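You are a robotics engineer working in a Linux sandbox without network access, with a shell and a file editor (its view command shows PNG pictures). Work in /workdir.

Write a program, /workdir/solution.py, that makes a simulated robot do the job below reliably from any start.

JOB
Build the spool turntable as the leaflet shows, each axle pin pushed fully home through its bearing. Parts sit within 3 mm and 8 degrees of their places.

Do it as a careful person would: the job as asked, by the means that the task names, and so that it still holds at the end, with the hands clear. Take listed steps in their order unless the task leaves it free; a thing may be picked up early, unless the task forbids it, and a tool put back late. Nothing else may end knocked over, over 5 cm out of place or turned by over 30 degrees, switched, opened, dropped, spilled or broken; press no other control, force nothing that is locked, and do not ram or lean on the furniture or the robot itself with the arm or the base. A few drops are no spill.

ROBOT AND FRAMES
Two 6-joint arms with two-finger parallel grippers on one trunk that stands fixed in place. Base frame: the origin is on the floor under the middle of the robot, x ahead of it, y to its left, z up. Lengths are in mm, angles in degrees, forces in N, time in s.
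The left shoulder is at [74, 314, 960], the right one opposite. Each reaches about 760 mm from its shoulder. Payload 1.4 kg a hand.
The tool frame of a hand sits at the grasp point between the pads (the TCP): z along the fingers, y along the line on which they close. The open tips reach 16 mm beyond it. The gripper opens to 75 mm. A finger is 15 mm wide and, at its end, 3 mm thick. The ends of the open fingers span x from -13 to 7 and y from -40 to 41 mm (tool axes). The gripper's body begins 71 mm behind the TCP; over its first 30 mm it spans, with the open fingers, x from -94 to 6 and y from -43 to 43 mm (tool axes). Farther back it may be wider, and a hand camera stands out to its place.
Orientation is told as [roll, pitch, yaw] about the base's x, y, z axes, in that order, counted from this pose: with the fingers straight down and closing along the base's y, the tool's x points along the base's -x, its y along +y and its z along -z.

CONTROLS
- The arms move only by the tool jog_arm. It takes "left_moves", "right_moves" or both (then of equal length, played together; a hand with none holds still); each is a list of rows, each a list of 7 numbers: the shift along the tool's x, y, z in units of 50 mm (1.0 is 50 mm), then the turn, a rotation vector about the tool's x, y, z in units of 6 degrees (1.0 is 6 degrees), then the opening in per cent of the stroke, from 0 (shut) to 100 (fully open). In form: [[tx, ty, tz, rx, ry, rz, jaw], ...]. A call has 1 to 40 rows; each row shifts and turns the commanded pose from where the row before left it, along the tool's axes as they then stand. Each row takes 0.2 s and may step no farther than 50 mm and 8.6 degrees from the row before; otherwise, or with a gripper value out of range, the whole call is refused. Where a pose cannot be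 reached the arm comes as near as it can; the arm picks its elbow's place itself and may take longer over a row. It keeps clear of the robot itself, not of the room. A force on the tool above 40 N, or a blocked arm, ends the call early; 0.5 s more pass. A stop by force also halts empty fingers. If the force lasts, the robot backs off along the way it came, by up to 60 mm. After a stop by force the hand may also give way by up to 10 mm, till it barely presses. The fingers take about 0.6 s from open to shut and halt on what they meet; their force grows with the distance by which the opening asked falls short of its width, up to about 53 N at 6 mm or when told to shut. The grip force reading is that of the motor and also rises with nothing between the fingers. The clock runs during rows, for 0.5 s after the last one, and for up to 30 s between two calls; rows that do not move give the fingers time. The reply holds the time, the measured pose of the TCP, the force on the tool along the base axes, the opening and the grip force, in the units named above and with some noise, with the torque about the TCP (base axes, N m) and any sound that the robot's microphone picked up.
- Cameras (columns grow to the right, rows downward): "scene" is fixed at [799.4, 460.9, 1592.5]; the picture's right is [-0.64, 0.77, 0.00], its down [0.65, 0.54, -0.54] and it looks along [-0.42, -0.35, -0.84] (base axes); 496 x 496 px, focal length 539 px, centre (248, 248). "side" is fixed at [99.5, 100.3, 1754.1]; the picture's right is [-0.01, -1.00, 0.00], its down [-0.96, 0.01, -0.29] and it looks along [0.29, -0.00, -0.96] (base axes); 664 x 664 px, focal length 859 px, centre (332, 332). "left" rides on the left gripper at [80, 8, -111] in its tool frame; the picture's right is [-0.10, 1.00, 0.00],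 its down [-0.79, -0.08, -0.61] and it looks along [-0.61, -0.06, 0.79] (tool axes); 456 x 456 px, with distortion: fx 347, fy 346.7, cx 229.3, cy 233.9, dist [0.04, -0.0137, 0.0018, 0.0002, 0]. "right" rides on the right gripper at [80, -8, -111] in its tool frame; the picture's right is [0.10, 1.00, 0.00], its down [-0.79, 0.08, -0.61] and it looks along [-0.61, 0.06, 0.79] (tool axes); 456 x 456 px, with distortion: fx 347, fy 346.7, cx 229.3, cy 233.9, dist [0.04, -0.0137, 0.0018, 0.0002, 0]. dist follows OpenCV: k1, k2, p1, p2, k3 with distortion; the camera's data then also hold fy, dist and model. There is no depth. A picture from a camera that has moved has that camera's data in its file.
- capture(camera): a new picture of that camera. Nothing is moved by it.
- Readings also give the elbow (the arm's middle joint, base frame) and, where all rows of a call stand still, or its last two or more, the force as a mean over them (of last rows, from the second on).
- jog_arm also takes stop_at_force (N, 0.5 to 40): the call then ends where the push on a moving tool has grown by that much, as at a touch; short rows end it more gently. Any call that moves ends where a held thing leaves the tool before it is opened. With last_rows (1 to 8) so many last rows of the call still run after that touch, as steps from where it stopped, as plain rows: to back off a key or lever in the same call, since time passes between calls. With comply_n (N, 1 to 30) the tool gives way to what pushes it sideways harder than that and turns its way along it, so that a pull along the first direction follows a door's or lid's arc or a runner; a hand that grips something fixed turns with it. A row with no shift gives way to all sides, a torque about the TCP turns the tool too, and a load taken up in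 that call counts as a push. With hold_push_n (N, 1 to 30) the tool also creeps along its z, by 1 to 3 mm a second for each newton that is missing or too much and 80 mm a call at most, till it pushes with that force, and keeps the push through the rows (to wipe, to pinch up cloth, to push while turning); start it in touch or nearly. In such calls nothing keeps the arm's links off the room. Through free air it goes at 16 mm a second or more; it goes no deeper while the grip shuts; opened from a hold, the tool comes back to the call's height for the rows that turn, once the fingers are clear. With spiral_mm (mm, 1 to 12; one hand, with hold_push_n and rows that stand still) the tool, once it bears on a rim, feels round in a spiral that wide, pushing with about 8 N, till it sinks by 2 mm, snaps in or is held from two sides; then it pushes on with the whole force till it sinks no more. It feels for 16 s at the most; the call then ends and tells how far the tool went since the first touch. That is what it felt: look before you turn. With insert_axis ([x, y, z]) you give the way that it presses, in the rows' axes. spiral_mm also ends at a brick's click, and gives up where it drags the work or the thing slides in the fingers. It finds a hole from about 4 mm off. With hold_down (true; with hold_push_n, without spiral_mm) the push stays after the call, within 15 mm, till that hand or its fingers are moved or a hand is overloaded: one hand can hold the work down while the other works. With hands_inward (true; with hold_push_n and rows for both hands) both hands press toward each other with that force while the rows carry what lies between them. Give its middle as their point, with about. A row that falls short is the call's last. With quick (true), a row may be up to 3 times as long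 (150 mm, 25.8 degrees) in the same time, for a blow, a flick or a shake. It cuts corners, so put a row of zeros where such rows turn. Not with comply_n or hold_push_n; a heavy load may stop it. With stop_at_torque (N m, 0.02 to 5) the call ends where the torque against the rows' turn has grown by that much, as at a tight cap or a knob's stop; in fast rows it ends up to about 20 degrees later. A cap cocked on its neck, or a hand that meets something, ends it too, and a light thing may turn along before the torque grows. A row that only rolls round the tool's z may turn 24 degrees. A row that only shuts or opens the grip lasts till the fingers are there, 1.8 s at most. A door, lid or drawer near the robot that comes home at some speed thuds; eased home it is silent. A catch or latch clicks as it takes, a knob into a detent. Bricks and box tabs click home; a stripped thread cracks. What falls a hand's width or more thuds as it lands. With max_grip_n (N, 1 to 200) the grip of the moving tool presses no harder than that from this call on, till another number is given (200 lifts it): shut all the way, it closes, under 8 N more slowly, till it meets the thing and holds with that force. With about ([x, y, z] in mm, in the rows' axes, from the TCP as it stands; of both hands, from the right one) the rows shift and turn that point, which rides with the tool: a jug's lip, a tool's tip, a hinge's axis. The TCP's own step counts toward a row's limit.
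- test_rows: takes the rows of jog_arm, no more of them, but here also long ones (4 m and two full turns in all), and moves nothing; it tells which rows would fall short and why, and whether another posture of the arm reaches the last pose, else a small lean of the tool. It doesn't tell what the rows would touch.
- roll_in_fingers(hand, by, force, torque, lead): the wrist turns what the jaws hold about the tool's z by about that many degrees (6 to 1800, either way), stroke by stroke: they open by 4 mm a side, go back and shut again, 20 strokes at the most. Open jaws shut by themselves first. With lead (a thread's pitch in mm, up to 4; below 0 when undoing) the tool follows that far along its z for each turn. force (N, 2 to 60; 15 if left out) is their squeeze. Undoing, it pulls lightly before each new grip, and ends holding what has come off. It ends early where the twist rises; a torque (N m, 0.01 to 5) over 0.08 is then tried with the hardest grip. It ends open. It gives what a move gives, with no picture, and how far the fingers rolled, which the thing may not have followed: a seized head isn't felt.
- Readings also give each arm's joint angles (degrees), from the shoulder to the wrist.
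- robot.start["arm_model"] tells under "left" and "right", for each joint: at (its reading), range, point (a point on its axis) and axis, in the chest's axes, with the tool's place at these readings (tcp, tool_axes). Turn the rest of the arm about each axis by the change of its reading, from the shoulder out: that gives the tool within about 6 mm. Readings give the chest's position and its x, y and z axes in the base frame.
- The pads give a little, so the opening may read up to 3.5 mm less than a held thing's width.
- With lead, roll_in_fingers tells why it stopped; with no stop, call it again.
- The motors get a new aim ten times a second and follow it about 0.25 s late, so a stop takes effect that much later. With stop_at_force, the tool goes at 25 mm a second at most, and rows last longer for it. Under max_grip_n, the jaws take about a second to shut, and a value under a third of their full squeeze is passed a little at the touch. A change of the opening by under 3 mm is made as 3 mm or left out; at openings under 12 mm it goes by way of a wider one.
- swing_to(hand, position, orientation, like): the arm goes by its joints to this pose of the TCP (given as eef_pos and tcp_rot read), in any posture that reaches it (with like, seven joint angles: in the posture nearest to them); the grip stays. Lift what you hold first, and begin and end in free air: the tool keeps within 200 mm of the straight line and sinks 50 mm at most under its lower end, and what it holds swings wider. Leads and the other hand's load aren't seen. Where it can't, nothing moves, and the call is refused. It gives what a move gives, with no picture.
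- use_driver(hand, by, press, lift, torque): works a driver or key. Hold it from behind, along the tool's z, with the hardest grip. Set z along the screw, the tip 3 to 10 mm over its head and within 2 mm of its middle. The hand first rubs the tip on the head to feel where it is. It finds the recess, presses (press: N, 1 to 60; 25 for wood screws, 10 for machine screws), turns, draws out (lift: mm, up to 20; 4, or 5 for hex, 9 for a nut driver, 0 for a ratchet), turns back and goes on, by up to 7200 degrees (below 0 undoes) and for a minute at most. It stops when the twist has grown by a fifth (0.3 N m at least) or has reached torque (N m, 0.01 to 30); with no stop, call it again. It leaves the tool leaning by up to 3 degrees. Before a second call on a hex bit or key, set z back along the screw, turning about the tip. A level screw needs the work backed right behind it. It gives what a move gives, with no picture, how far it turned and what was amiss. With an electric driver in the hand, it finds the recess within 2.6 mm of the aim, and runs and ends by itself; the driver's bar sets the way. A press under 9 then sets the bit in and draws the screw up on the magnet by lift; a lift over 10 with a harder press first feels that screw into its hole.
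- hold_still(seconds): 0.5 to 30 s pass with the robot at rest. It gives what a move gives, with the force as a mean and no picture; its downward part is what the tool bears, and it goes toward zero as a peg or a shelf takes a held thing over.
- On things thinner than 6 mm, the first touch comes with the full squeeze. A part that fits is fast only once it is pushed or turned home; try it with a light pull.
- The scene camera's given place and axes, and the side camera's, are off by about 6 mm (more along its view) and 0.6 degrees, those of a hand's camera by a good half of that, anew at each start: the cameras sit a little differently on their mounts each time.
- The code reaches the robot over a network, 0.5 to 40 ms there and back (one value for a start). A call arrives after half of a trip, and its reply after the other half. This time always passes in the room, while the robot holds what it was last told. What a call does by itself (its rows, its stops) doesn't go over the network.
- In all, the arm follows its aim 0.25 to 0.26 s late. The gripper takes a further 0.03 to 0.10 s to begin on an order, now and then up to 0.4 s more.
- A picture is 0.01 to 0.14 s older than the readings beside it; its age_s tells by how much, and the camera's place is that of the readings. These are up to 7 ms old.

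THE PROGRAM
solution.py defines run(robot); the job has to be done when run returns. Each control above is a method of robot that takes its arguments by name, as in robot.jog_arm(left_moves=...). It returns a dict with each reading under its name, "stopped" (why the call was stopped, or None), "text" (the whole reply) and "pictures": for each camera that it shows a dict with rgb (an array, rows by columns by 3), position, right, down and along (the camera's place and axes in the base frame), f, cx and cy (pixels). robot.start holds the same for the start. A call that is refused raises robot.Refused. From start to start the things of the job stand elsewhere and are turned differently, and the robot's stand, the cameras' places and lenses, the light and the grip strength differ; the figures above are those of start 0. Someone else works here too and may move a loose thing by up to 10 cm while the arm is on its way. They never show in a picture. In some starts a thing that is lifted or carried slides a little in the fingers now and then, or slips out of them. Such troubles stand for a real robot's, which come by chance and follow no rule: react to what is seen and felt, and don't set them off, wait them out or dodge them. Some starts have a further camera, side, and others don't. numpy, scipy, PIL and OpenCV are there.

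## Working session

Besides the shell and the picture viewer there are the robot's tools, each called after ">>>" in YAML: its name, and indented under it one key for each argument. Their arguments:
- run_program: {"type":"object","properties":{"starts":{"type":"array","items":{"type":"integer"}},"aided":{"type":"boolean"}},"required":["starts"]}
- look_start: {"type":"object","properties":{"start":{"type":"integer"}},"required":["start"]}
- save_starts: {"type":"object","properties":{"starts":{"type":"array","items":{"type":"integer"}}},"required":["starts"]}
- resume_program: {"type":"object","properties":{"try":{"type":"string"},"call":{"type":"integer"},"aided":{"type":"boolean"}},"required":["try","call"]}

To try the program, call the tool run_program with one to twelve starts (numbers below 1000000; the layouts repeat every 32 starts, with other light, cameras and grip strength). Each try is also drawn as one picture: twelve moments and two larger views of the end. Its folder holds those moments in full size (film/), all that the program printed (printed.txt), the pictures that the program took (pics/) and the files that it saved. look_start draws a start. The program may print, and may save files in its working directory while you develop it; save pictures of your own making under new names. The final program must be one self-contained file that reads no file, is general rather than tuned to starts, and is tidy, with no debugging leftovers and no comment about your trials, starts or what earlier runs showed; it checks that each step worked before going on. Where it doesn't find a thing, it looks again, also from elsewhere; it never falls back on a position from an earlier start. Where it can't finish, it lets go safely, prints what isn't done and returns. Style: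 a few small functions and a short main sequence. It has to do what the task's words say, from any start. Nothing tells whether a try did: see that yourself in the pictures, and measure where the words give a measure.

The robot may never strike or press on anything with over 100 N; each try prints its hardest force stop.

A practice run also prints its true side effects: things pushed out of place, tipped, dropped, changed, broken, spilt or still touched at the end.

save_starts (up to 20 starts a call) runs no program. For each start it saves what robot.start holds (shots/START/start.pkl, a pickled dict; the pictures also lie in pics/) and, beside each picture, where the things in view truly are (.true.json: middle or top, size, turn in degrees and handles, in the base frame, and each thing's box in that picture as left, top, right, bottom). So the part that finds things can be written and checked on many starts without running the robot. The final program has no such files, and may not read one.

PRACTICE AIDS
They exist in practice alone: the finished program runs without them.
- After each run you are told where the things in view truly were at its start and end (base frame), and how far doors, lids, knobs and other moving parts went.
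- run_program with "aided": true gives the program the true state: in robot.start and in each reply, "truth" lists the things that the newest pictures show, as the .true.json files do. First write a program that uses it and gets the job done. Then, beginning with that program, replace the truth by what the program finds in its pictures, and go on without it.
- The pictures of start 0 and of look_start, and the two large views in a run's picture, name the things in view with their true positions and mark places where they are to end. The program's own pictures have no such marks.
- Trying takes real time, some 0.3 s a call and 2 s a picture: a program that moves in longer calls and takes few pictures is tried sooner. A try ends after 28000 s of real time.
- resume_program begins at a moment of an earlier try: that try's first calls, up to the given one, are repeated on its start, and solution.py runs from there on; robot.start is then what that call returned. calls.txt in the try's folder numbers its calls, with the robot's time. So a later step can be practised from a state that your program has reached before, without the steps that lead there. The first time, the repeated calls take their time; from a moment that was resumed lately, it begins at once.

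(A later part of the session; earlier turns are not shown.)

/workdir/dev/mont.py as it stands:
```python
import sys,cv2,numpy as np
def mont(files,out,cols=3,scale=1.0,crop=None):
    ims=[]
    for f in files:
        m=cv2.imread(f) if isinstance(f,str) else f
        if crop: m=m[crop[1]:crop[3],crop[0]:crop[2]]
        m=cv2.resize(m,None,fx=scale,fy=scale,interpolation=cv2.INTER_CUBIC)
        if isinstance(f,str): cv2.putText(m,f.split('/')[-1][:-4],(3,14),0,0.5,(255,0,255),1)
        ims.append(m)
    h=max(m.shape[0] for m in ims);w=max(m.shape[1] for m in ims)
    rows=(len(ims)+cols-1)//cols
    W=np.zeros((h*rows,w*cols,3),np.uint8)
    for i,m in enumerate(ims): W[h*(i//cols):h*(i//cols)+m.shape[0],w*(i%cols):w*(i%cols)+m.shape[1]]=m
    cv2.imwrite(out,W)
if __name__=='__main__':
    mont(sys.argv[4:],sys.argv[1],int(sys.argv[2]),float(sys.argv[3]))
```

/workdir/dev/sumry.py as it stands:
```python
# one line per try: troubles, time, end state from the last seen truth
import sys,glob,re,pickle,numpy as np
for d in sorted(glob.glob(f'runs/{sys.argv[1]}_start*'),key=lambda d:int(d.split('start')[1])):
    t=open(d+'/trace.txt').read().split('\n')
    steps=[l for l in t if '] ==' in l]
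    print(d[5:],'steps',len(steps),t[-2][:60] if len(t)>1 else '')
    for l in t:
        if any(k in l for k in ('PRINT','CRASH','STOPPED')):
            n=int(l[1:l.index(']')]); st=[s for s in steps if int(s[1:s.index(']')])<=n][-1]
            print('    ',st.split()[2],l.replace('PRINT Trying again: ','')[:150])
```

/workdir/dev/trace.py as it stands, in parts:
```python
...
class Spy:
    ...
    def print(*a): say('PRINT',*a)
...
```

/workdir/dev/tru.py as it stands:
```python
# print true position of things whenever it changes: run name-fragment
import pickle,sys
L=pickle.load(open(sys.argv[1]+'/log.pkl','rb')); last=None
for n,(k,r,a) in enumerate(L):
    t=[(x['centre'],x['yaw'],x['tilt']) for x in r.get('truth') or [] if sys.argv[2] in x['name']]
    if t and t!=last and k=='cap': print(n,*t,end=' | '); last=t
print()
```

>>> run_program:
  starts: [1,2,3,4,6,7]
  aided: true

```text
start 1: the program ran to its end; ended at 585 s after 295 calls; force stops 0; side effects: none; picture: runs/018_start1/film.png
truly, at the start (base frame, mm): teal turntable base middle [486.0, -54.0, 748.0], turned -96.0 degrees; skate bearing middle [573.0, 239.0, 750.0], turned -155.0 degrees; yellow axle pin middle [443.0, 211.0, 745.0], turned -107.0 degrees; skate bearing middle [566.0, 194.0, 750.0], turned -155.0 degrees; yellow axle pin middle [429.0, 167.0, 745.0], turned -107.0 degrees; skate bearing middle [560.0, 149.0, 750.0], turned -156.0 degrees; yellow axle pin middle [416.0, 123.0, 745.0], turned -107.0 degrees; skate bearing middle [553.0, 105.0, 751.0], turned -99.0 degrees; orange spool platter middle [464.0, -256.0, 746.0], turned -81.0 degrees; blue silicone sock middle [470.0, 650.0, 744.0], turned -90.0 degrees; knurled collar middle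 [400.0, 700.0, 736.0], turned -90.0 degrees; red scrap tray middle [510.0, 520.0, 741.0], turned -90.0 degrees; orange cooling duct middle [560.0, 660.0, 748.0], turned -90.0 degrees; pin board middle [429.0, 167.0, 736.0], turned -107.0 degrees; bearing stand middle [563.0, 172.0, 741.0], turned -99.0 degrees
truly, at the end (base frame, mm): teal turntable base middle [438.0, -20.0, 748.0], turned 55.0 degrees; skate bearing middle [401.0, 7.0, 746.0], turned -125.0 degrees; yellow axle pin middle [486.0, 2.0, 746.0], turned 115.0 degrees; skate bearing middle [481.0, -1.0, 746.0], turned -65.0 degrees; yellow axle pin middle [395.0, 11.0, 747.0], turned -128.0 degrees; skate bearing middle [434.0, -66.0, 746.0], turned 172.0 degrees; yellow axle pin middle [433.0, -73.0, 746.0], turned -6.0 degrees; skate bearing middle [439.0, -20.0, 761.0], turned -118.0 degrees; orange spool platter middle [439.0, -20.0, 774.0], turned -51.0 degrees; pin board middle [429.0, 167.0, 736.0], turned -107.0 degrees; red scrap tray middle [510.0, 520.0, 741.0], turned -90.0 degrees; bearing stand middle [562.0, 173.0, 741.0], turned -99.0 degrees

start 2: the program ran to its end; ended at 552 s after 281 calls; force stops 0; side effects: none; picture: runs/018_start2/film.png
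truly, at the start (base frame, mm): teal turntable base middle [448.0, 42.0, 748.0], turned 71.0 degrees; skate bearing middle [532.0, 321.0, 750.0], turned -150.0 degrees; yellow axle pin middle [390.0, 284.0, 745.0], turned -57.0 degrees; skate bearing middle [528.0, 275.0, 750.0], turned -150.0 degrees; yellow axle pin middle [415.0, 246.0, 745.0], turned -57.0 degrees; skate bearing middle [525.0, 229.0, 750.0], turned -151.0 degrees; yellow axle pin middle [440.0, 208.0, 745.0], turned -57.0 degrees; skate bearing middle [522.0, 185.0, 751.0], turned -94.0 degrees; orange spool platter middle [486.0, -182.0, 746.0], turned 137.0 degrees; red scrap tray middle [510.0, 620.0, 741.0], turned -90.0 degrees; knurled collar middle [400.0, 800.0, 736.0], turned -90.0 degrees; blue silicone sock middle [470.0, 750.0, 744.0], turned -90.0 degrees; pin board middle [414.0, 246.0, 736.0], turned -57.0 degrees
truly, at the end (base frame, mm): teal turntable base middle [445.0, 45.0, 748.0], turned -64.0 degrees; skate bearing middle [407.0, 70.0, 746.0], turned 55.0 degrees; yellow axle pin middle [441.0, -8.0, 746.0], turned -8.0 degrees; skate bearing middle [442.0, -1.0, 746.0], turned 176.0 degrees; yellow axle pin middle [401.0, 74.0, 746.0], turned -124.0 degrees; skate bearing middle [486.0, 66.0, 746.0], turned -65.0 degrees; yellow axle pin middle [492.0, 69.0, 746.0], turned 118.0 degrees; skate bearing middle [445.0, 45.0, 761.0], turned -115.0 degrees; orange spool platter middle [445.0, 45.0, 774.0], turned 164.0 degrees; pin board middle [414.0, 246.0, 736.0], turned -57.0 degrees; bearing stand middle [525.0, 253.0, 741.0], turned -95.0 degrees; red scrap tray middle [510.0, 620.0, 741.0], turned -90.0 degrees

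start 3: the program ran to its end; ended at 708 s after 361 calls; force stops 0; side effects: none; picture: runs/018_start3/film.png
truly, at the start (base frame, mm): teal turntable base middle [378.0, 39.0, 748.0], turned 131.0 degrees; skate bearing middle [512.0, 267.0, 750.0], turned -131.0 degrees; yellow axle pin middle [383.0, 294.0, 745.0], turned -72.0 degrees; skate bearing middle [524.0, 222.0, 750.0], turned -131.0 degrees; yellow axle pin middle [398.0, 250.0, 745.0], turned -72.0 degrees; skate bearing middle [536.0, 178.0, 750.0], turned -132.0 degrees; yellow axle pin middle [412.0, 207.0, 745.0], turned -72.0 degrees; skate bearing middle [547.0, 135.0, 751.0], turned -75.0 degrees; orange spool platter middle [486.0, -201.0, 746.0], turned 19.0 degrees; pin board middle [397.0, 250.0, 736.0], turned -72.0 degrees; bearing stand middle [530.0, 201.0, 741.0], turned -75.0 degrees
truly, at the end (base frame, mm): teal turntable base middle [410.0, 1.0, 748.0], turned 53.0 degrees; skate bearing middle [404.0, -45.0, 746.0], turned -6.0 degrees; yellow axle pin middle [400.0, -89.0, 737.0], turned 18.0 degrees; skate bearing middle [373.0, 28.0, 746.0], turned -127.0 degrees; yellow axle pin middle [364.0, 35.0, 746.0], turned -127.0 degrees; skate bearing middle [452.0, 19.0, 747.0], turned 113.0 degrees; yellow axle pin middle [463.0, 23.0, 746.0], turned 113.0 degrees; skate bearing middle [410.0, 1.0, 761.0], turned -95.0 degrees; orange spool platter middle [410.0, 1.0, 774.0], turned 52.0 degrees; pin board middle [397.0, 250.0, 736.0], turned -72.0 degrees; red scrap tray middle [510.0, 570.0, 741.0], turned -90.0 degrees; bearing stand middle [529.0, 202.0, 741.0], turned -75.0 degrees

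start 4: the program ran to its end; ended at 947 s after 479 calls; force stops 0; side effects: tt platter is still touched; picture: runs/018_start4/film.png
truly, at the start (base frame, mm): teal turntable base middle [488.0, -52.0, 748.0], turned 88.0 degrees; skate bearing middle [613.0, 248.0, 750.0], turned -149.0 degrees; yellow axle pin middle [521.0, 260.0, 745.0], turned -110.0 degrees; skate bearing middle [610.0, 202.0, 750.0], turned -150.0 degrees; yellow axle pin middle [505.0, 217.0, 745.0], turned -110.0 degrees; skate bearing middle [607.0, 156.0, 750.0], turned -150.0 degrees; yellow axle pin middle [489.0, 173.0, 745.0], turned -110.0 degrees; skate bearing middle [605.0, 112.0, 751.0], turned -93.0 degrees; orange spool platter middle [495.0, -223.0, 746.0], turned 99.0 degrees; knurled collar middle [450.0, 700.0, 736.0], turned -90.0 degrees; blue silicone sock middle [520.0, 650.0, 744.0], turned -90.0 degrees; red scrap tray middle [560.0, 520.0, 741.0], turned -90.0 degrees; orange cooling duct middle [610.0, 660.0, 748.0], turned -90.0 degrees; pin board middle [505.0, 217.0, 736.0], turned -110.0 degrees
truly, at the end (base frame, mm): teal turntable base middle [482.0, 5.0, 748.0], turned -62.0 degrees; skate bearing middle [443.0, 29.0, 746.0], turned 58.0 degrees; yellow axle pin middle [480.0, -48.0, 747.0], turned -1.0 degrees; skate bearing middle [480.0, -41.0, 746.0], turned -2.0 degrees; yellow axle pin middle [437.0, 33.0, 747.0], turned -123.0 degrees; skate bearing middle [522.0, 27.0, 746.0], turned -62.0 degrees; yellow axle pin middle [528.0, 30.0, 747.0], turned 119.0 degrees; skate bearing middle [481.0, 5.0, 761.0], turned -108.0 degrees; orange spool platter middle [274.0, -378.0, 946.0], turned 88.0 degrees; pin board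 middle [505.0, 217.0, 736.0], turned -110.0 degrees; red scrap tray middle [560.0, 520.0, 741.0], turned -90.0 degrees; blue silicone sock middle [520.0, 650.0, 744.0], turned -90.0 degrees; knurled collar middle [450.0, 700.0, 736.0], turned -90.0 degrees

start 6: the program ran to its end; ended at 604 s after 305 calls; force stops 0; side effects: none; picture: runs/018_start6/film.png
truly, at the start (base frame, mm): teal turntable base middle [518.0, -22.0, 748.0], turned 18.0 degrees; skate bearing middle [544.0, 309.0, 750.0], turned -151.0 degrees; yellow axle pin middle [357.0, 177.0, 745.0], turned -73.0 degrees; skate bearing middle [540.0, 263.0, 750.0], turned -151.0 degrees; yellow axle pin middle [370.0, 133.0, 745.0], turned -73.0 degrees; skate bearing middle [536.0, 217.0, 750.0], turned -152.0 degrees; yellow axle pin middle [383.0, 89.0, 745.0], turned -73.0 degrees; skate bearing middle [532.0, 173.0, 751.0], turned -95.0 degrees; orange spool platter middle [472.0, -254.0, 746.0], turned -52.0 degrees; red scrap tray middle [510.0, 570.0, 741.0], turned -90.0 degrees; blue silicone sock middle [470.0, 700.0, 744.0], turned -90.0 degrees; knurled collar middle [400.0, 750.0, 736.0], turned -90.0 degrees; orange cooling duct middle [560.0, 710.0, 748.0], turned -90.0 degrees; pin board middle [370.0, 133.0, 736.0], turned -73.0 degrees; bearing stand middle [538.0, 241.0, 741.0], turned -95.0 degrees
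truly, at the end (base frame, mm): teal turntable base middle [391.0, -50.0, 748.0], turned -77.0 degrees; skate bearing middle [377.0, -94.0, 746.0], turned -17.0 degrees; yellow axle pin middle [375.0, -100.0, 746.0], turned -18.0 degrees; skate bearing middle [359.0, -16.0, 746.0], turned 43.0 degrees; yellow axle pin middle [354.0, -11.0, 747.0], turned -136.0 degrees; skate bearing middle [436.0, -40.0, 746.0], turned 103.0 degrees; yellow axle pin middle [443.0, -38.0, 746.0], turned 103.0 degrees; skate bearing middle [390.0, -50.0, 761.0], turned -128.0 degrees; orange spool platter middle [390.0, -50.0, 774.0], turned -23.0 degrees; pin board middle [370.0, 133.0, 736.0], turned -73.0 degrees; bearing stand middle [537.0, 240.0, 741.0], turned -96.0 degrees; red scrap tray middle [510.0, 570.0, 741.0], turned -90.0 degrees; blue silicone sock middle [470.0, 700.0, 744.0], turned -90.0 degrees

start 7: the program ran to its end; ended at 695 s after 350 calls; force stops 0; side effects: none; picture: runs/018_start7/film.png
truly, at the start (base frame, mm): teal turntable base middle [381.0, 85.0, 748.0], turned 161.0 degrees; skate bearing middle [486.0, 365.0, 750.0], turned -136.0 degrees; yellow axle pin middle [359.0, 293.0, 745.0], turned -60.0 degrees; skate bearing middle [494.0, 320.0, 750.0], turned -137.0 degrees; yellow axle pin middle [382.0, 253.0, 745.0], turned -60.0 degrees; skate bearing middle [501.0, 275.0, 750.0], turned -137.0 degrees; yellow axle pin middle [405.0, 213.0, 745.0], turned -60.0 degrees; skate bearing middle [509.0, 231.0, 751.0], turned -80.0 degrees; orange spool platter middle [473.0, -134.0, 746.0], turned 61.0 degrees; pin board middle [381.0, 253.0, 736.0], turned -60.0 degrees; bearing stand middle [497.0, 298.0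, 741.0], turned -80.0 degrees; turntable leaflet middle [729.0, 285.0, 863.0], turned -90.0 degrees; red scrap tray middle [510.0, 620.0, 741.0], turned -90.0 degrees
truly, at the end (base frame, mm): teal turntable base middle [380.0, 73.0, 748.0], turned -63.0 degrees; yellow axle pin middle [427.0, 97.0, 746.0], turned 116.0 degrees; skate bearing middle [342.0, 98.0, 746.0], turned -123.0 degrees; yellow axle pin middle [336.0, 101.0, 746.0], turned -121.0 degrees; skate bearing middle [378.0, 27.0, 747.0], turned 174.0 degrees; yellow axle pin middle [378.0, 20.0, 746.0], turned -5.0 degrees; skate bearing middle [380.0, 73.0, 761.0], turned -107.0 degrees; orange spool platter middle [381.0, 73.0, 774.0], turned 90.0 degrees; pin board middle [381.0, 253.0, 736.0], turned -60.0 degrees; bearing stand middle [496.0, 299.0, 741.0], turned -81.0 degrees; red scrap tray middle [510.0, 620.0, 741.0], turned -90.0 degrees
```

```bash
cd /workdir && python3 dev/sumry.py 018 && grep -h "gap\|seated" runs/018_start*/trace.txt | sed 's/^\[[0-9]*\] *//' | tr '\n' ';' | sed 's/  */ /g' | cut -c1-3800
```

```text
018_start1 steps 9 [295] END 585.3
018_start2 steps 9 [281] END 551.9
018_start3 steps 9 [361] END 708.2
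     fit_pin [125] the pin did not go in.
018_start4 steps 9 [479] END 946.9
     fit_wheel [31] the bearing stand is not where it was.
     fit_wheel [110] the upright bearing did not go into its fork.
     fit_platter [350] the base is not where it was.
     fit_platter [376] the base is not to be seen.
     fit_platter [401] the base is not to be seen.
     fit_platter [426] the base is not to be seen.
     fit_platter [451] the base is not to be seen.
     fit_platter [476] the base is not to be seen.
     fit_platter [476] PRINT Not done: the platter
018_start6 steps 9 [305] END 604.2
     fit_wheel [85] the upright bearing did not go into its fork.
     fit_wheel [94] the upright bearing did not go into its fork.
018_start7 steps 9 [350] END 694.9
     fit_wheel [107] the upright bearing did not go into its fork.
     fit_wheel [120] the upright bearing did not go into its fork.
seated q0.95 [ 0.2 0.2 -0.3 -0.5 -0. -1.1];seated q0.95 [ 0.1 -0.5 -0.1 -0.3 0. -1.6];seated q0.93 [-0.2 0.2 -0.3 0.9 -0. -0.6];gap 1.8 q0.86;gap 0.0 q0.66;gap 2.7 q0.69;gap 0.3 q0.73;gap 3.7 q0.80;gap 0.4 q0.69;seated q0.96 [-0.2 -0. -0.2 0.1 0.2 0. ];seated q0.91 [-0.1 -0.1 -0.1 -0.1 0. -0.2];seated q0.87 [-0.1 0.3 -0.2 0.7 0. -1.2];seated q0.98 [ 0.1 -0.4 -0.2 -1. -0. -1.1];gap 2.6 q0.73;gap -0.1 q0.60;gap 5.3 q0.68;gap 0.1 q0.72;gap 3.5 q0.66;gap 0.3 q0.73;seated q0.93 [-0. 0.1 -0.1 -0. -0.1 -0. ];seated q0.99 [ 0.2 -0.2 -0.2 -0.6 -0. -0. ];seated q0.87 [-0.8 0.1 -0. 0.5 0. -0.6];seated q1.00 [-0. -0.2 -0.1 -0.3 -0. -0.4];gap 5.1 q0.68;gap 0.1 q0.77;gap 2.1 q0.88;gap 0.1 q0.68;gap 14.5 q0.54;gap -0.1 q0.41;seated q0.96 [ 0.1 -0.2 -0.2 -0.2 -0.1 -0. ];seated q0.90 [-0.3 -0.7 -0.2 -2.3 -0. -1. ];seated q0.89 [ 0.2 -0.1 -0.2 1.3 -0. -2.1];seated q0.89 [-0. -0.3 -0.1 -1.4 -0. -2.1];gap 9.2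 q0.61;gap -0.0 q0.69;gap 4.6 q0.66;gap 0.2 q0.76;gap 2.4 q0.76;gap 0.1 q0.76;seated q0.94 [ 0.2 0.3 -0. 0.3 -0.3 -0. ];seated q0.98 [ 0.2 0.2 -0.4 -0.2 -0. -0.8];seated q0.95 [-0. 0.1 -0.1 0.4 -0. -1.3];seated q0.94 [-0.1 0.3 -0.2 0.7 0. -0. ];gap 4.4 q0.67;gap 0.1 q0.72;gap 2.2 q0.78;gap 0.3 q0.73;gap 3.0 q0.60;gap 0.1 q0.66;seated q0.95 [ 0.1 -0.2 -0.1 -0.3 0.1 0. ];seated q0.99 [ 0.2 0.2 -0.2 0.1 -0. -1.2];seated q0.90 [-0.3 0.7 -0.2 1.5 0. -1.4];seated q0.96 [-0. -0. -0.1 -0.9 -0. -1.3];gap 3.4 q0.81;gap 0.1 q0.72;gap 2.3 q0.58;gap 0.3 q0.59;gap 0.8 q0.76;gap 0.4 q0.73;seated q0.94 [-0.2 0. -0.1 0.1 0.2 0. ];
```

```bash
cd /workdir && cat > dev/show.sh <<'E'
#!/bin/bash
# run from to [filter-out]
awk -v a=$2 -v b=$3 '{n=substr($1,2)+0; if(n>=a&&n<=b)print}' runs/$1/trace.txt | grep -v "${4:-XXXX}" | sed 's/  */ /g; s/\[ /[/g; s/ \]/]/g; s/\. / /g' | cut -c1-150
E
chmod +x dev/show.sh; dev/show.sh 018_start3 108 150 "nudge\|CHECK"; python3 dev/tru.py runs/018_start3 axle | tr '|' '\n' | awk '$1>100 && $1<175' | cut -c1-170
```

```text
[110] track pin board q0.73 [398.7 254.7 724.2 -0.1 0 -72.6] moved [0.2 -0.5 0.5 -0.1 0 -0.2]
[110] steered [0.7 0.2 -0.3 0.1 0.2 0.3] lean 30 j3 128
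[111] grip left 0 -> 13.0 58.3
[114] held pin q0.80/0.95 [-0.6 0 -16.9 -0 29.7 -0.] w 13.0
[114] track base q0.73 [382 45 725.4 -0.5 1 140.7] moved [-3 0.3 -2.1 -0.5 1 0.5]
[116] held pin q0.85/0.86 [-0.3 0 -17 -0 29.7 -0.] w 13.0
[116] track base q0.69 [379.9 44.7 723.8 -0.2 0 140.3] moved [-0.2 0.8 0.1 -0.2 0 -0.4]
[118] held pin q0.86/0.86 [-0.4 0 -17 -0 29.8 -0.] w 13.0
[118] track base q0.70 [380 44.6 723.5 -0 0 140.4] moved [-0.2 -0.1 -0.2 -0 0 0.1]
[118] miss [1.1 0.1 0.4 0 0 -0.2]
[118] steered [1.1 0.1 0.4 0 0 -0.2] lean 30 j3 141
[120] held pin q0.84/0.87 [-0.4 0 -17 -0 29.8 -0.] w 13.0
[120] track base q0.73 [382.1 42.7 723.3 -0.1 0 140.7] moved [-2.9 0 -0.1 -0.1 0 0.3]
[120] miss [-15.9 0.2 -0.5 0 0.1 -0.3]
[122] held pin q0.88/0.87 [-0.4 0 -17 -0 30.3 -0.] w 13.0
[122] track base q0.72 [393.9 33.3 723.5 0.1 0 140.9] moved [-15.1 -0.2 0.1 0.1 0 0.2]
[122] miss [-15.5 -0.1 -0.6 0.2 0.7 -0.]
[124] held pin q0.67/0.69 [-0.4 0 -16.9 -0 30.6 -0.] w 13.0
[124] track base q0.71 [401.2 28.4 723.6 0 -0.1 141.6] moved [-8.8 -0.8 0.1 0 -0.1 0.8]
[124] miss [-9.3 0 -0.8 -0 0.7 -0.7]
[124] miss [-9.3 0 -0.8 -0 0.7 -0.7]
[125] PRINT Trying again: the pin did not go in.
[128] held pin q0.95/0.97 [-0.5 0 -17 -0 29.7 -0.] w 13.0
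[128] track base q0.73 [397.5 31.1 723.1 -0 -0 141.6] moved [4.6 0.2 -0.5 -0 -0 0.]
[130] held pin q0.87/0.89 [-0.4 0 -16.9 -0 29.8 -0.] w 13.0
[130] track base q0.70 [397.4 31.1 723.5 0.1 -0 141.3] moved [0.1 -0 0.4 0.1 -0 -0.3]
[132] held pin q0.81/0.82 [-0.4 0 -16.9 -0 29.8 -0.] w 13.0
[132] track base q0.68 [397.6 31 723.6 0 0.2 141.3] moved [-0.2 -0 0.1 0 0.2 -0.]
[139] held pin q0.83/0.86 [-0.4 0 -16.9 -0 29.8 -0.] w 13.0
[139] track base q0.71 [396.8 30.4 723.5 -0.1 -0.1 141.3] moved [0.2 1 0.2 -0.1 -0.1 0.1]
[139] miss [-0.9 0.7 0.3 0.3 0.7 -0.]
[139] steered [-0.9 0.7 0.3 0.3 0.7 -0.] lean 29 j3 136
[141] held pin q0.80/0.85 [-0.4 0 -16.9 -0 30 -0.] w 13.0
[141] track base q0.73 [398.8 29.2 723.6 0.1 0 141.5] moved [-2.2 -0.3 -0.1 0.1 0 0.1]
[141] miss [-16.1 -1 -0.1 -0.1 0.7 -0.3]
[143] held pin q0.67/0.69 [-0.5 0 -16.8 -0 30.4 -0.] w 13.0
[143] track base q0.73 [401.4 27.6 723.5 -0.1 0 142.2] moved [-3.1 -0.4 -0 -0.1 0 0.7]
[143] miss [-3.8 -0.1 -0.7 -0 0.5 -0.8]
[145] held pin q0.70/0.74 [-0.6 0 -16.7 -0 30.9 -0.] w 13.0
[145] track base q0.71 [402.1 26.6 723.5 -0 0 142.2] moved [-1.2 0.4 0 -0 0 0.]
[145] miss [-2 -0.1 -0.8 0.1 0.9 -0.4]
[145] miss [-2 -0.1 -0.8 0.1 0.9 -0.4]
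[145] letgo pin [0.0, 0.0, -0.7]
[146] grip left 26 -> 26.0 0.1
[147] == fit_pin 294
[148] = shift_base ['left', array([0., 0., 0.]), np.float64(119.0)]
[149] grip left 34 -> 34.1 0.1
 114 ([383.0, 294.0, 745.0], -72.0, 90) ([398.0, 250.0, 745.0], -72.0, 90) ([312.0, 95.0, 811.0], -129.0, 89) 
 116 ([383.0, 294.0, 745.0], -72.0, 90) ([398.0, 250.0, 745.0], -72.0, 90) ([308.0, 94.0, 753.0], -129.0, 89) 
 118 ([383.0, 294.0, 745.0], -72.0, 90) ([398.0, 250.0, 745.0], -72.0, 90) ([316.0, 89.0, 749.0], -129.0, 90) 
 120 ([383.0, 294.0, 745.0], -72.0, 90) ([398.0, 250.0, 745.0], -72.0, 90) ([324.0, 82.0, 748.0], -129.0, 90) 
 122 ([383.0, 294.0, 745.0], -72.0, 90) ([398.0, 250.0, 745.0], -72.0, 90) ([336.0, 72.0, 748.0], -128.0, 90) 
 124 ([383.0, 294.0, 745.0], -72.0, 90) ([398.0, 250.0, 745.0], -72.0, 90) ([347.0, 62.0, 748.0], -128.0, 90) 
 128 ([383.0, 294.0, 745.0], -72.0, 90) ([398.0, 250.0, 745.0], -72.0, 90) ([330.0, 76.0, 807.0], -128.0, 91) 
 130 ([383.0, 294.0, 745.0], -72.0, 90) ([398.0, 250.0, 745.0], -72.0, 90) ([325.0, 79.0, 755.0], -127.0, 89) 
 132 ([383.0, 294.0, 745.0], -72.0, 90) ([398.0, 250.0, 745.0], -72.0, 90) ([332.0, 73.0, 749.0], -128.0, 90) 
 139 ([383.0, 294.0, 745.0], -72.0, 90) ([398.0, 250.0, 745.0], -72.0, 90) ([331.0, 75.0, 748.0], -128.0, 89) 
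 141 ([383.0, 294.0, 745.0], -72.0, 90) ([398.0, 250.0, 745.0], -72.0, 90) ([339.0, 67.0, 748.0], -128.0, 90) 
 143 ([383.0, 294.0, 745.0], -72.0, 90) ([398.0, 250.0, 745.0], -72.0, 90) ([351.0, 57.0, 748.0], -128.0, 90) 
 145 ([383.0, 294.0, 745.0], -72.0, 90) ([398.0, 250.0, 745.0], -72.0, 90) ([353.0, 56.0, 747.0], -127.0, 90) 
 151 ([383.0, 294.0, 745.0], -72.0, 90) ([398.0, 250.0, 745.0], -72.0, 90) ([353.0, 56.0, 747.0], -127.0, 91) 
 161 ([383.0, 294.0, 745.0], -72.0, 90) ([398.0, 250.0, 745.0], -72.0, 90) ([391.0, -34.0, 747.0], -8.0, 92) 
 174 ([334.0, 73.0, 812.0], -128.0, 89) ([398.0, 250.0, 745.0], -72.0, 90) ([391.0, -34.0, 747.0], -8.0, 92) 
```

```bash
cd /workdir && python3 - <<'E'
import pickle,numpy as np
L=pickle.load(open('runs/018_start3/log.pkl','rb')); last=None
for n,(k,r,a) in enumerate(L):
    if k=='cap' and n>145:
        T=r['truth']; b=[t for t in T if 'teal' in t['name']]
        if not b: continue
        c=np.array(b[0]['centre'])
        s=[(round(float(np.hypot(*(np.array(t['centre'])-c)[:2]))-52.5),t['tilt']) for t in T if 'axle' in t['name'] and np.hypot(*(np.array(t['centre'])-c)[:2])<110 and t['centre'][2]<770]
        if s!=last: print(n,c[2],b[0]['tilt'],s,end=' | '); last=s
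E
echo; grep "\] =\|gap" runs/018_start3/trace.txt | awk '{n=substr($1,2)+0; if(n>140)print}' | cut -c1-70 | tr '\n' ';'
```

```text
151 748.0 0 [(5, 91)] | 161 748.0 0 [(5, 92)] | 176 748.0 0 [(33, 90), (5, 92)] | 178 748.0 0 [(25, 90), (5, 92)] | 180 749.0 0 [(12, 90), (5, 92)] | 182 749.0 0 [(12, 89), (4, 92)] | 184 749.0 1 [(12, 89), (5, 92)] | 190 748.0 0 [(14, 101), (5, 92)] | 201 748.0 0 [(14, 105), (4, 92)] | 216 748.0 0 [(14, 105), (32, 91), (4, 92)] | 218 748.0 0 [(14, 105), (24, 91), (4, 92)] | 220 748.0 0 [(14, 106), (16, 91), (4, 92)] | 222 748.0 0 [(14, 107), (5, 92), (5, 92)] | 224 749.0 0 [(14, 107), (2, 92), (4, 92)] | 229 748.0 0 [(14, 107), (2, 91), (4, 92)] | 241 748.0 0 [(15, 109), (2, 92), (1, 91)] | 258 748.0 0 [(16, 109), (0, 92), (0, 92)] | 270 748.0 0 [(36, 90), (5, 92), (5, 94)] | 292 748.0 0 [(37, 90), (5, 92), (5, 94)] | 328 748.0 0 [(37, 90), (5, 92), (5, 93)] | 351 748.0 0 [(37, 90), (5, 92), (4, 93)] | 355 748.0 0 [(38, 90), (5, 92), (5, 93)] | 358 748.0 0 [(38, 90), (5, 93), (5, 94)] | 
[147] == fit_pin 294;[148] = shift_base ['left', array([0., 0., 0.]), np.float64(119.0)];[162] = fetch ['left', 'pin'];[186] == fit_pin 377;[187] = shift_base ['left', array([0., 0., 0.]), np.float64(120.0)];[202] = fetch ['left', 'pin'];[226] == press_pins 462;[227] = squeeze_pin ['left', ''];[230]   gap 5.1 q0.68;[241]   gap 0.1 q0.77;[242] = squeeze_pin ['left', ''];[246]   gap 2.1 q0.88;[258]   gap 0.1 q0.68;[259] = squeeze_pin ['left', ''];[262]   gap 14.5 q0.54;[270]   gap -0.1 q0.41;[271] == fit_bearing 546;[271] = fetch ['left', 'flat bearing'];[283] = lower ['left', '', ''];[297] == fit_platter 592;[297] = take_platter ['left', 'right'];[307] = watch_base ['left'];[311] = lower ['right', '', ''];
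```

```bash
cd /workdir && dev/show.sh 018_start3 174 186 "nudge\|CHECK"; dev/show.sh 018_start3 259 271 "nudge\|CHECK";  python3 dev/mont.py /tmp/a.png 3 0.55 runs/018_start3/ov/{0180,0184,0190,0262,0267,0270}.jpg 2>&1 | tail -1; ls runs/018_start3/ov | awk -F. '$1>258 && $1<272' | tr '\n' ' '
```

```text
[174] held pin q0.82/0.93 [-0.6 0 -14.9 0 30 -0.] w 13.0
[174] track base q0.72 [402.6 28.7 724.7 1.2 0.7 -98.5] moved [0.5 2.6 -3.4 1.2 0.7 0.3]
[176] held pin q0.80/0.88 [-0.5 0 -14.8 0 29.9 -0.] w 13.0
[176] track base q0.70 [400 28 723.4 0 0.2 -98.8] moved [-0.2 -0.6 -0.1 0 0.2 -0.3]
[178] held pin q0.76/0.86 [-0.4 0 -14.8 0 29.9 -0.] w 13.0
[178] track base q0.72 [400.6 28.2 723.3 0.1 0 -98.5] moved [-0.3 0.6 -0.3 0.1 0 0.3]
[178] miss [0.7 0.3 0.2 -0 0.1 -0.1]
[178] steered [0.7 0.3 0.2 -0 0.1 -0.1] lean 30 j3 135
[180] held pin q0.59/0.77 [2.7 -0 -19.7 -0 29 -0.] w 13.0
[180] track base q0.70 [400.5 28.1 723.1 0 -0 -98.4] moved [0.1 -0 -0.1 0 -0 0.1]
[180] miss [-6.6 -0.1 -2.7 0.1 -1.3 -0.1]
[182] held pin q0.75/0.79 [2.7 -0 -19.7 -0 29.3 -0.] w 13.0
[182] track base q0.70 [404.3 25 723.8 -0.2 0 -98.] moved [2.5 4.3 0.8 -0.2 0 0.4]
[182] miss [-6.1 -0 -2.4 -0 0.3 -0.6]
[184] held pin q0.74/0.75 [2.7 -0 -19.7 -0 29.4 -0.] w 13.0
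[184] track base q0.51 [407.2 22 725 0.6 -0.4 -99.] moved [2.6 3.1 0.8 0.6 -0.4 -1.]
[184] miss [-4.4 -1.2 -1 0.2 1.4 1.]
[184] miss [-4.4 -1.2 -1 0.2 1.4 1.]
[184] letgo pin [1.1, -0.5, -0.2]
[185] grip left 26 -> 26.0 0.0
[186] == fit_pin 377
[259] = squeeze_pin ['left', '']
[261] track base q0.76 [413.7 22.3 728.7 -0.3 -0.6 21.8] moved [4.7 -1.4 0.2 -0.3 -0.6 0.1]
[262] track base q0.76 [412.7 22.4 728.5 0 -0 21.8] moved [0 -0 -0 0 -0 -0.]
[262] gap 14.5 q0.54
[263] grip left 63 -> 63.2 0.2
[265] track base q0.75 [413 22.8 728.4 -0.1 0 21.8] moved [0.4 0.2 -0.1 -0.1 0 -0.]
[267] track base q0.72 [413.4 23.3 728.2 -0.1 0 21.9] moved [0.6 0.3 -0.3 -0.1 0 0.1]
[267] steered [-0.7 -0.3 1 -0.1 -0 -0.] lean 15 j3 69
[268] grip left 0 -> 20.3 57.4
[269] grip left 50 -> 50.2 0.0
[270] track base q0.65 [413.6 6.9 728.1 -0 -0.1 21.5] moved [-6 -15.4 -0.1 -0 -0.1 -0.4]
[270] gap -0.1 q0.41
[271] == fit_bearing 546
[271] = fetch ['left', 'flat bearing']
0261.jpg 0262.jpg 0265.jpg 0267.jpg 0270.jpg 
```

```bash
cd /workdir && python3 - <<'E'
import sys; sys.path.insert(0,'dev')
import cv2
from mont import mont
mont([cv2.imread(f'runs/018_start3/ov/{n:04d}.jpg')[150:650,180:760] for n in (178,180,184,262,267,270)],'/tmp/a.png',3,0.8)
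E
```

```text
(no output)
```

View /tmp/a.png

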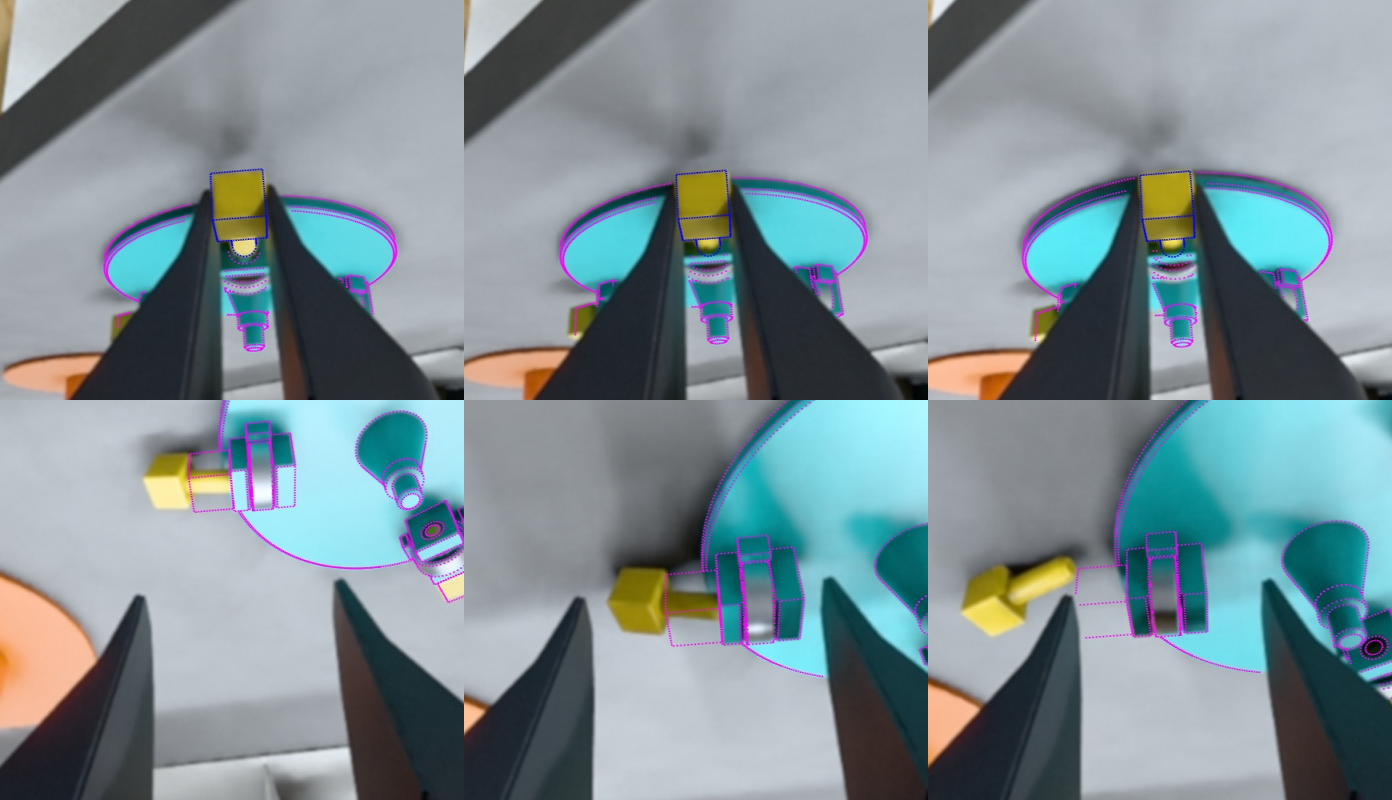

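```bash
cd /workdir && dev/show.sh 018_start6 72 94 "nudge\|CHECK\|track"; echo; dev/show.sh 018_start4 22 36 "nudge\|CHECK"; echo;  dev/show.sh 018_start4 338 356 "nudge\|CHECK"
```

```text
[73] steered [0.9 0.5 0.4 0 0 0.] lean 15 j3 78
[74] grip left 0 -> 6.4 52.5
[77] held upright bearing q0.84/0.92 [-1.6 -0 -17.4 -0 14.9 0.] w 6.4
[79] held upright bearing q0.82/0.90 [-1.6 -0 -17.4 -0 15 0.] w 6.4
[81] held upright bearing q0.60/0.71 [-1.6 -0 -17.4 -0 15 0.] w 6.4
[83] held upright bearing q0.90/0.90 [-1.5 -0 -17.4 -0 14.9 0.] w 6.4
[83] miss [0.4 -0.1 -0.3 -0.3 -0.2 -0.1]
[83] steered [0.4 -0.1 -0.3 -0.3 -0.2 -0.1] lean 15 j3 74
[85] held upright bearing q0.54/0.68 [-8.5 -0 -14.2 -0 14.9 0.] w 6.4
[85] miss [-8.5 0.6 1.3 0.1 -0.2 0.2]
[85] PRINT Trying again: the upright bearing did not go into its fork.
[88] held upright bearing q0.54/0.94 [-3.8 -0 -13 -0 14.7 0.] w 6.4
[90] held upright bearing q0.86/0.86 [-3.9 -0 -12.9 -0 14.7 0.] w 6.4
[92] held upright bearing q0.79/0.84 [-3.8 -0 -12.9 -0 14.7 0.] w 6.4
[92] miss [0.3 0.5 1.2 0.1 -0.2 0.1]
[92] steered [0.3 0.5 1.2 0.1 -0.2 0.1] lean 15 j3 73
[94] held upright bearing q0.54/0.74 [-7.6 -0 -21.3 -0 14.3 0.] w 6.4
[94] miss [-2.6 0.4 -9.4 -0.1 -0.1 -0.]
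[94] PRINT Trying again: the upright bearing did not go into its fork.

[23] grip left 34 -> 33.8 0.0
[25] track base q0.67 [473.2 0.6 735.6 -0.1 -0.3 24.4] moved [0.2 -0.8 0.5 -1.1 -0.8 0.3]
[26] = fetch ['left', 'upright bearing']
[27] grip left 25 -> 24.8 0.0
[29] track bearing stand q0.45 [618.5 175.1 728.8 3 -0.5 -97.1] moved [-12 17 4.4 3 -0.5 -1.6]
[31] track bearing stand q0.38 [616.7 173.7 731.2 -0.2 2 -95.9] moved [2.5 3.5 3 -0.3 2 1.2]
[31] TROUBLE in steer : the bearing stand is not where it was
[31] PRINT Trying again: the bearing stand is not where it was.
[35] discover bearing stand None

[338] track platter q0.89 [483.2 -16.3 820.8 -1 0.2 33.8] moved [0.2 -11.2 4.2 -1.1 0.4 -0.]
[338] track base q0.54 [476.8 -7.6 738.6 -0.1 0.1 -93.4] moved [-0.7 -0.6 -0.7 -0.1 0.1 0.]
[338] offset [6.2 -8.5 53.8 -0.9 -0.4 0.] true [5 -8 54.]
[340] track platter q0.77 [477.4 -10.1 782.3 -0.4 -0.3 33.8] moved [-0.3 -0.4 -0.2 0.6 -0.5 0.]
[340] track base q0.47 [476.4 -7.4 739 -0 -0.3 -94.] moved [-0.3 -0.7 0 -0 -0.3 -0.5]
[340] offset [1 -3.1 15.6 -0.2 -0.5 0.] true [-1 -2 16.]
[342] track platter q0.74 [477.6 -5.9 777 0.5 -0.1 33.8] moved [0.4 -0.7 -1 0.9 0.2 -0.]
[342] track base q0.41 [476.3 -7 738.3 -0 -0 -94.] moved [0.1 -0.1 -0.5 -0 -0 -0.]
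[342] offset [1.2 1.1 10.7 0.4 0.2 -0.] true [-1 1 11.]
[346] track platter q0.77 [476.4 -6.2 776.2 0.4 0 33.8] moved [-0 0.2 -0.2 -0.1 0.1 -0.]
[346] track base q0.44 [475.9 -6.4 737.9 -0.1 0.2 -93.8] moved [-0.7 -0.5 -0.5 -0.1 0.2 0.2]
[346] offset [0.3 0.4 10 0.3 0.2 0.] true [-2 1 11.]
[348] track platter q0.76 [476.5 -6.2 772.4 -0.4 -0.3 33.8] moved [0.1 0.6 0.4 -0.8 -0.3 0.]
[348] track base q0.41 [476 -6.7 738.1 0 -0.4 -95.] moved [0 -0 -0.1 0 -0.4 -1.2]
[348] offset [0.4 -0.2 6.8 -0.2 -0.5 0.] true [-2 1 7.]
[350] track platter q0.74 [478.8 -4.5 771 0.1 -0.7 33.8] moved [0.3 1.1 -0.8 0.5 -0.4 0.]
[350] track base q0.38 [476.7 -4.2 737.3 -0 0.3 -93.4] moved [-1.8 0.5 -0.4 -0 0.3 1.6]
[350] TROUBLE in lower : the base is not where it was
[350] PRINT Trying again: the base is not where it was.
[354] discover base None
[356] discover base None
```

```bash
cd /workdir && for s in 1 2 3 6 7; do echo "-- $s"; grep "offset\|= lower" runs/018_start$s/trace.txt | sed 's/  */ /g; s/\[ /[/g; s/ \]/]/g; s/\. / /g; s/offset//; s/^\[[0-9]*\]//' | awk '/lower/{printf "\n%s",$3; next}{printf " %s %s %s /%s %s %s;",$1,$2,$3,$8,$9,$10}'; echo; done
```

```text
-- 1

['left', [-1.7 2.1 59.8 /[-1 2 59.5]; [0.4 -1.9 20.3 /[1 -2 20.5]; [0.8 -0.5 13.2 /[1 0 13.5]; [-0.3 0.3 1.2 /[0 0 1.5];
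['right', [8.9 -6.7 46.5 /[9 -6 47.]; [1.5 0.3 15.4 /[2 1 15.]; [0.2 0.2 10.6 /[1 0 10.]; [0.5 0.5 4 /[1 0 4.]; [-0.3 0.9 1.2 /[1 0 0.]; [-1.6 1.7 1.5 /[1 0 0.];
-- 2

['left', [-1.4 -0.2 60 /[-1 0 60.5]; [1.3 -1.2 19.4 /[2 -1 19.5]; [1.2 -1.1 12.9 /[1 -1 13.5]; [0.8 -0 12.9 /[1 0 13.5]; [-0 -0.3 3.1 /[0 0 3.5]; [0 -0 -0.5 /[0 0 0.5];
['right', [5.5 -0 45.3 /[4 0 46.]; [0.6 -1.9 17.9 /[0 -2 18.]; [0.3 -0.2 10.3 /[0 -1 11.]; [-0.7 0.8 4.7 /[0 0 4.]; [-0.3 0.6 1.8 /[0 0 0.]; [-0.4 0.5 1 /[0 0 0.];
-- 3

['left', [2 -0.9 62 /[1 0 62.5]; [1 -0.8 19.8 /[1 0 20.5]; [0.2 0.4 12.4 /[0 1 12.5]; [0.4 -0.2 7.3 /[0 1 7.5]; [0 -0.2 2.6 /[0 0 3.5]; [0 -0.3 -0.3 /[0 0 0.5];
['right', [12.4 -3.6 37.9 /[11 -3 38.]; [0.1 -2.7 11.6 /[-1 -3 11.]; [-2.9 0 8.3 /[-2 -1 8.]; [0.8 -0.1 9.7 /[1 -1 9.]; [-0.6 1.3 7.3 /[0 0 6.]; [0.8 1.1 8.6 /[1 1 7.]; [0.5 1.5 7.9 /[1 1 7.]; [3.7 3.5 8.2 /[4 3 8.]; [3.5 3.8 8.2 /[4 3 8.]; [1.7 1 15.8 /[1 2 14.]; [-0.7 1.3 10.6 /[0 1 11.]; [0.7 0.1 11.6 /[1 0 11.]; [-0.7 0 4.6 /[0 0 4.]; [0.4 0.4 3.4 /[1 0 2.]; [-0.8 1.5 2.7 /[1 0 1.]; [-0.8 0.7 2.4 /[1 0 0.]; [-1.2 0.6 1.8 /[1 0 0.]; [0.4 -1 12 /[0 -1 11.]; [0.6 -0.1 11.5 /[1 0 11.]; [0.3 0.8 6 /[1 1 6.]; [0.2 0.6 4.9 /[0 0 4.]; [-1.2 1.3 2.9 /[0 1 2.]; [-0.7 1.2 2.1 /[0 -1 0.]; [-1.3 1.4 2.6 /[0 0 0.];
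-- 6

['left', [-1.1 -1.9 65.7 /[-1 -2 65.5]; [0.6 0.8 16.7 /[0 1 17.5]; [0.2 -0.6 14.4 /[0 -1 14.5]; [-0.1 -0.2 12.9 /[0 0 13.5]; [-1.1 1.8 8.5 /[-1 2 8.5]; [-1 1.7 8.5 /[-1 1 8.5]; [0.4 -0.2 1.4 /[0 0 1.5];
['right', [7.5 -10.9 54.9 /[6 -9 55.]; [2 -0.9 17.7 /[1 0 17.]; [0 0 9.8 /[-1 1 10.]; [-1.4 0.9 1.1 /[-1 0 1.]; [-1.8 0.9 0.6 /[-1 0 0.];
-- 7

['left', [2.6 -0.1 60 /[2 0 59.5]; [-0.9 1.9 17.4 /[-1 2 17.5]; [-1.3 0.5 11.5 /[-1 1 11.5]; [-0.8 -0.6 11.8 /[-1 0 12.5]; [0.4 -0.1 5.1 /[0 0 5.5]; [0.1 0.1 1.2 /[0 0 1.5];
['right', [24 -14.6 49.2 /[23 -12 50.]; [1.9 -0 16.6 /[0 1 16.]; [-2 0.1 9.1 /[-3 1 9.]; [-0.3 1 8.8 /[-1 1 9.]; [0.5 0.5 9.5 /[0 1 9.]; [-0.6 0.7 2.6 /[0 0 2.]; [-0.1 0.2 1.2 /[1 0 0.]; [0.4 -0.6 0.9 /[1 0 0.];
```

```bash
cd /workdir && dev/show.sh 018_start4 35 52 "nudge\|CHECK" | head -14; python3 - <<'E'
import sys; sys.path.insert(0,'dev')
import cv2
from mont import mont
mont([cv2.imread(f'runs/018_start4/ov/{n:04d}.jpg') for n in (29,31,348,356)],'/tmp/a.png',2,0.7)
E
```

```text
[35] discover bearing stand None
[37] discover bearing stand [593.8 165.5 721.7 -2.6 0.7 -95.5]
[37] = fetch ['left', 'upright bearing']
[38] grip left 25 -> 24.8 0.0
[40] track bearing stand q0.67 [610.6 177.8 737.1 -0.5 1.7 -95.1] moved [-16.9 3.3 6.3 -0.5 1.7 0.4]
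[42] track bearing stand q0.63 [610.5 174.7 735.8 0.2 0.3 -95.3] moved [0.2 -0.6 -0.2 0.2 0.3 -0.1]
[44] track bearing stand q0.60 [610.4 174 735.7 0.1 -0.1 -95.3] moved [0.5 0.1 0 0.1 -0.1 -0.1]
[44] steered [0.8 1.5 -1.1 0.1 -0.1 0.1] lean 25 j3 63
[45] grip left 0 -> 6.4 55.0
[48] held upright bearing q0.56/0.59 [-1.4 0 -16.7 0 25.1 -0.] w 6.4
[48] track base q0.66 [469.3 -6.1 734.1 -1.8 1.7 24.2] moved [-5.9 -4.7 -1.5 -1.8 1.7 -0.2]
[50] held upright bearing q0.53/0.66 [-0.1 0 -18.8 -0 24.7 -0.] w 6.4
[50] track base q0.68 [471.5 -1 733.1 0 -0 24.4] moved [0.5 -0.1 -0 0 -0 0.2]
```

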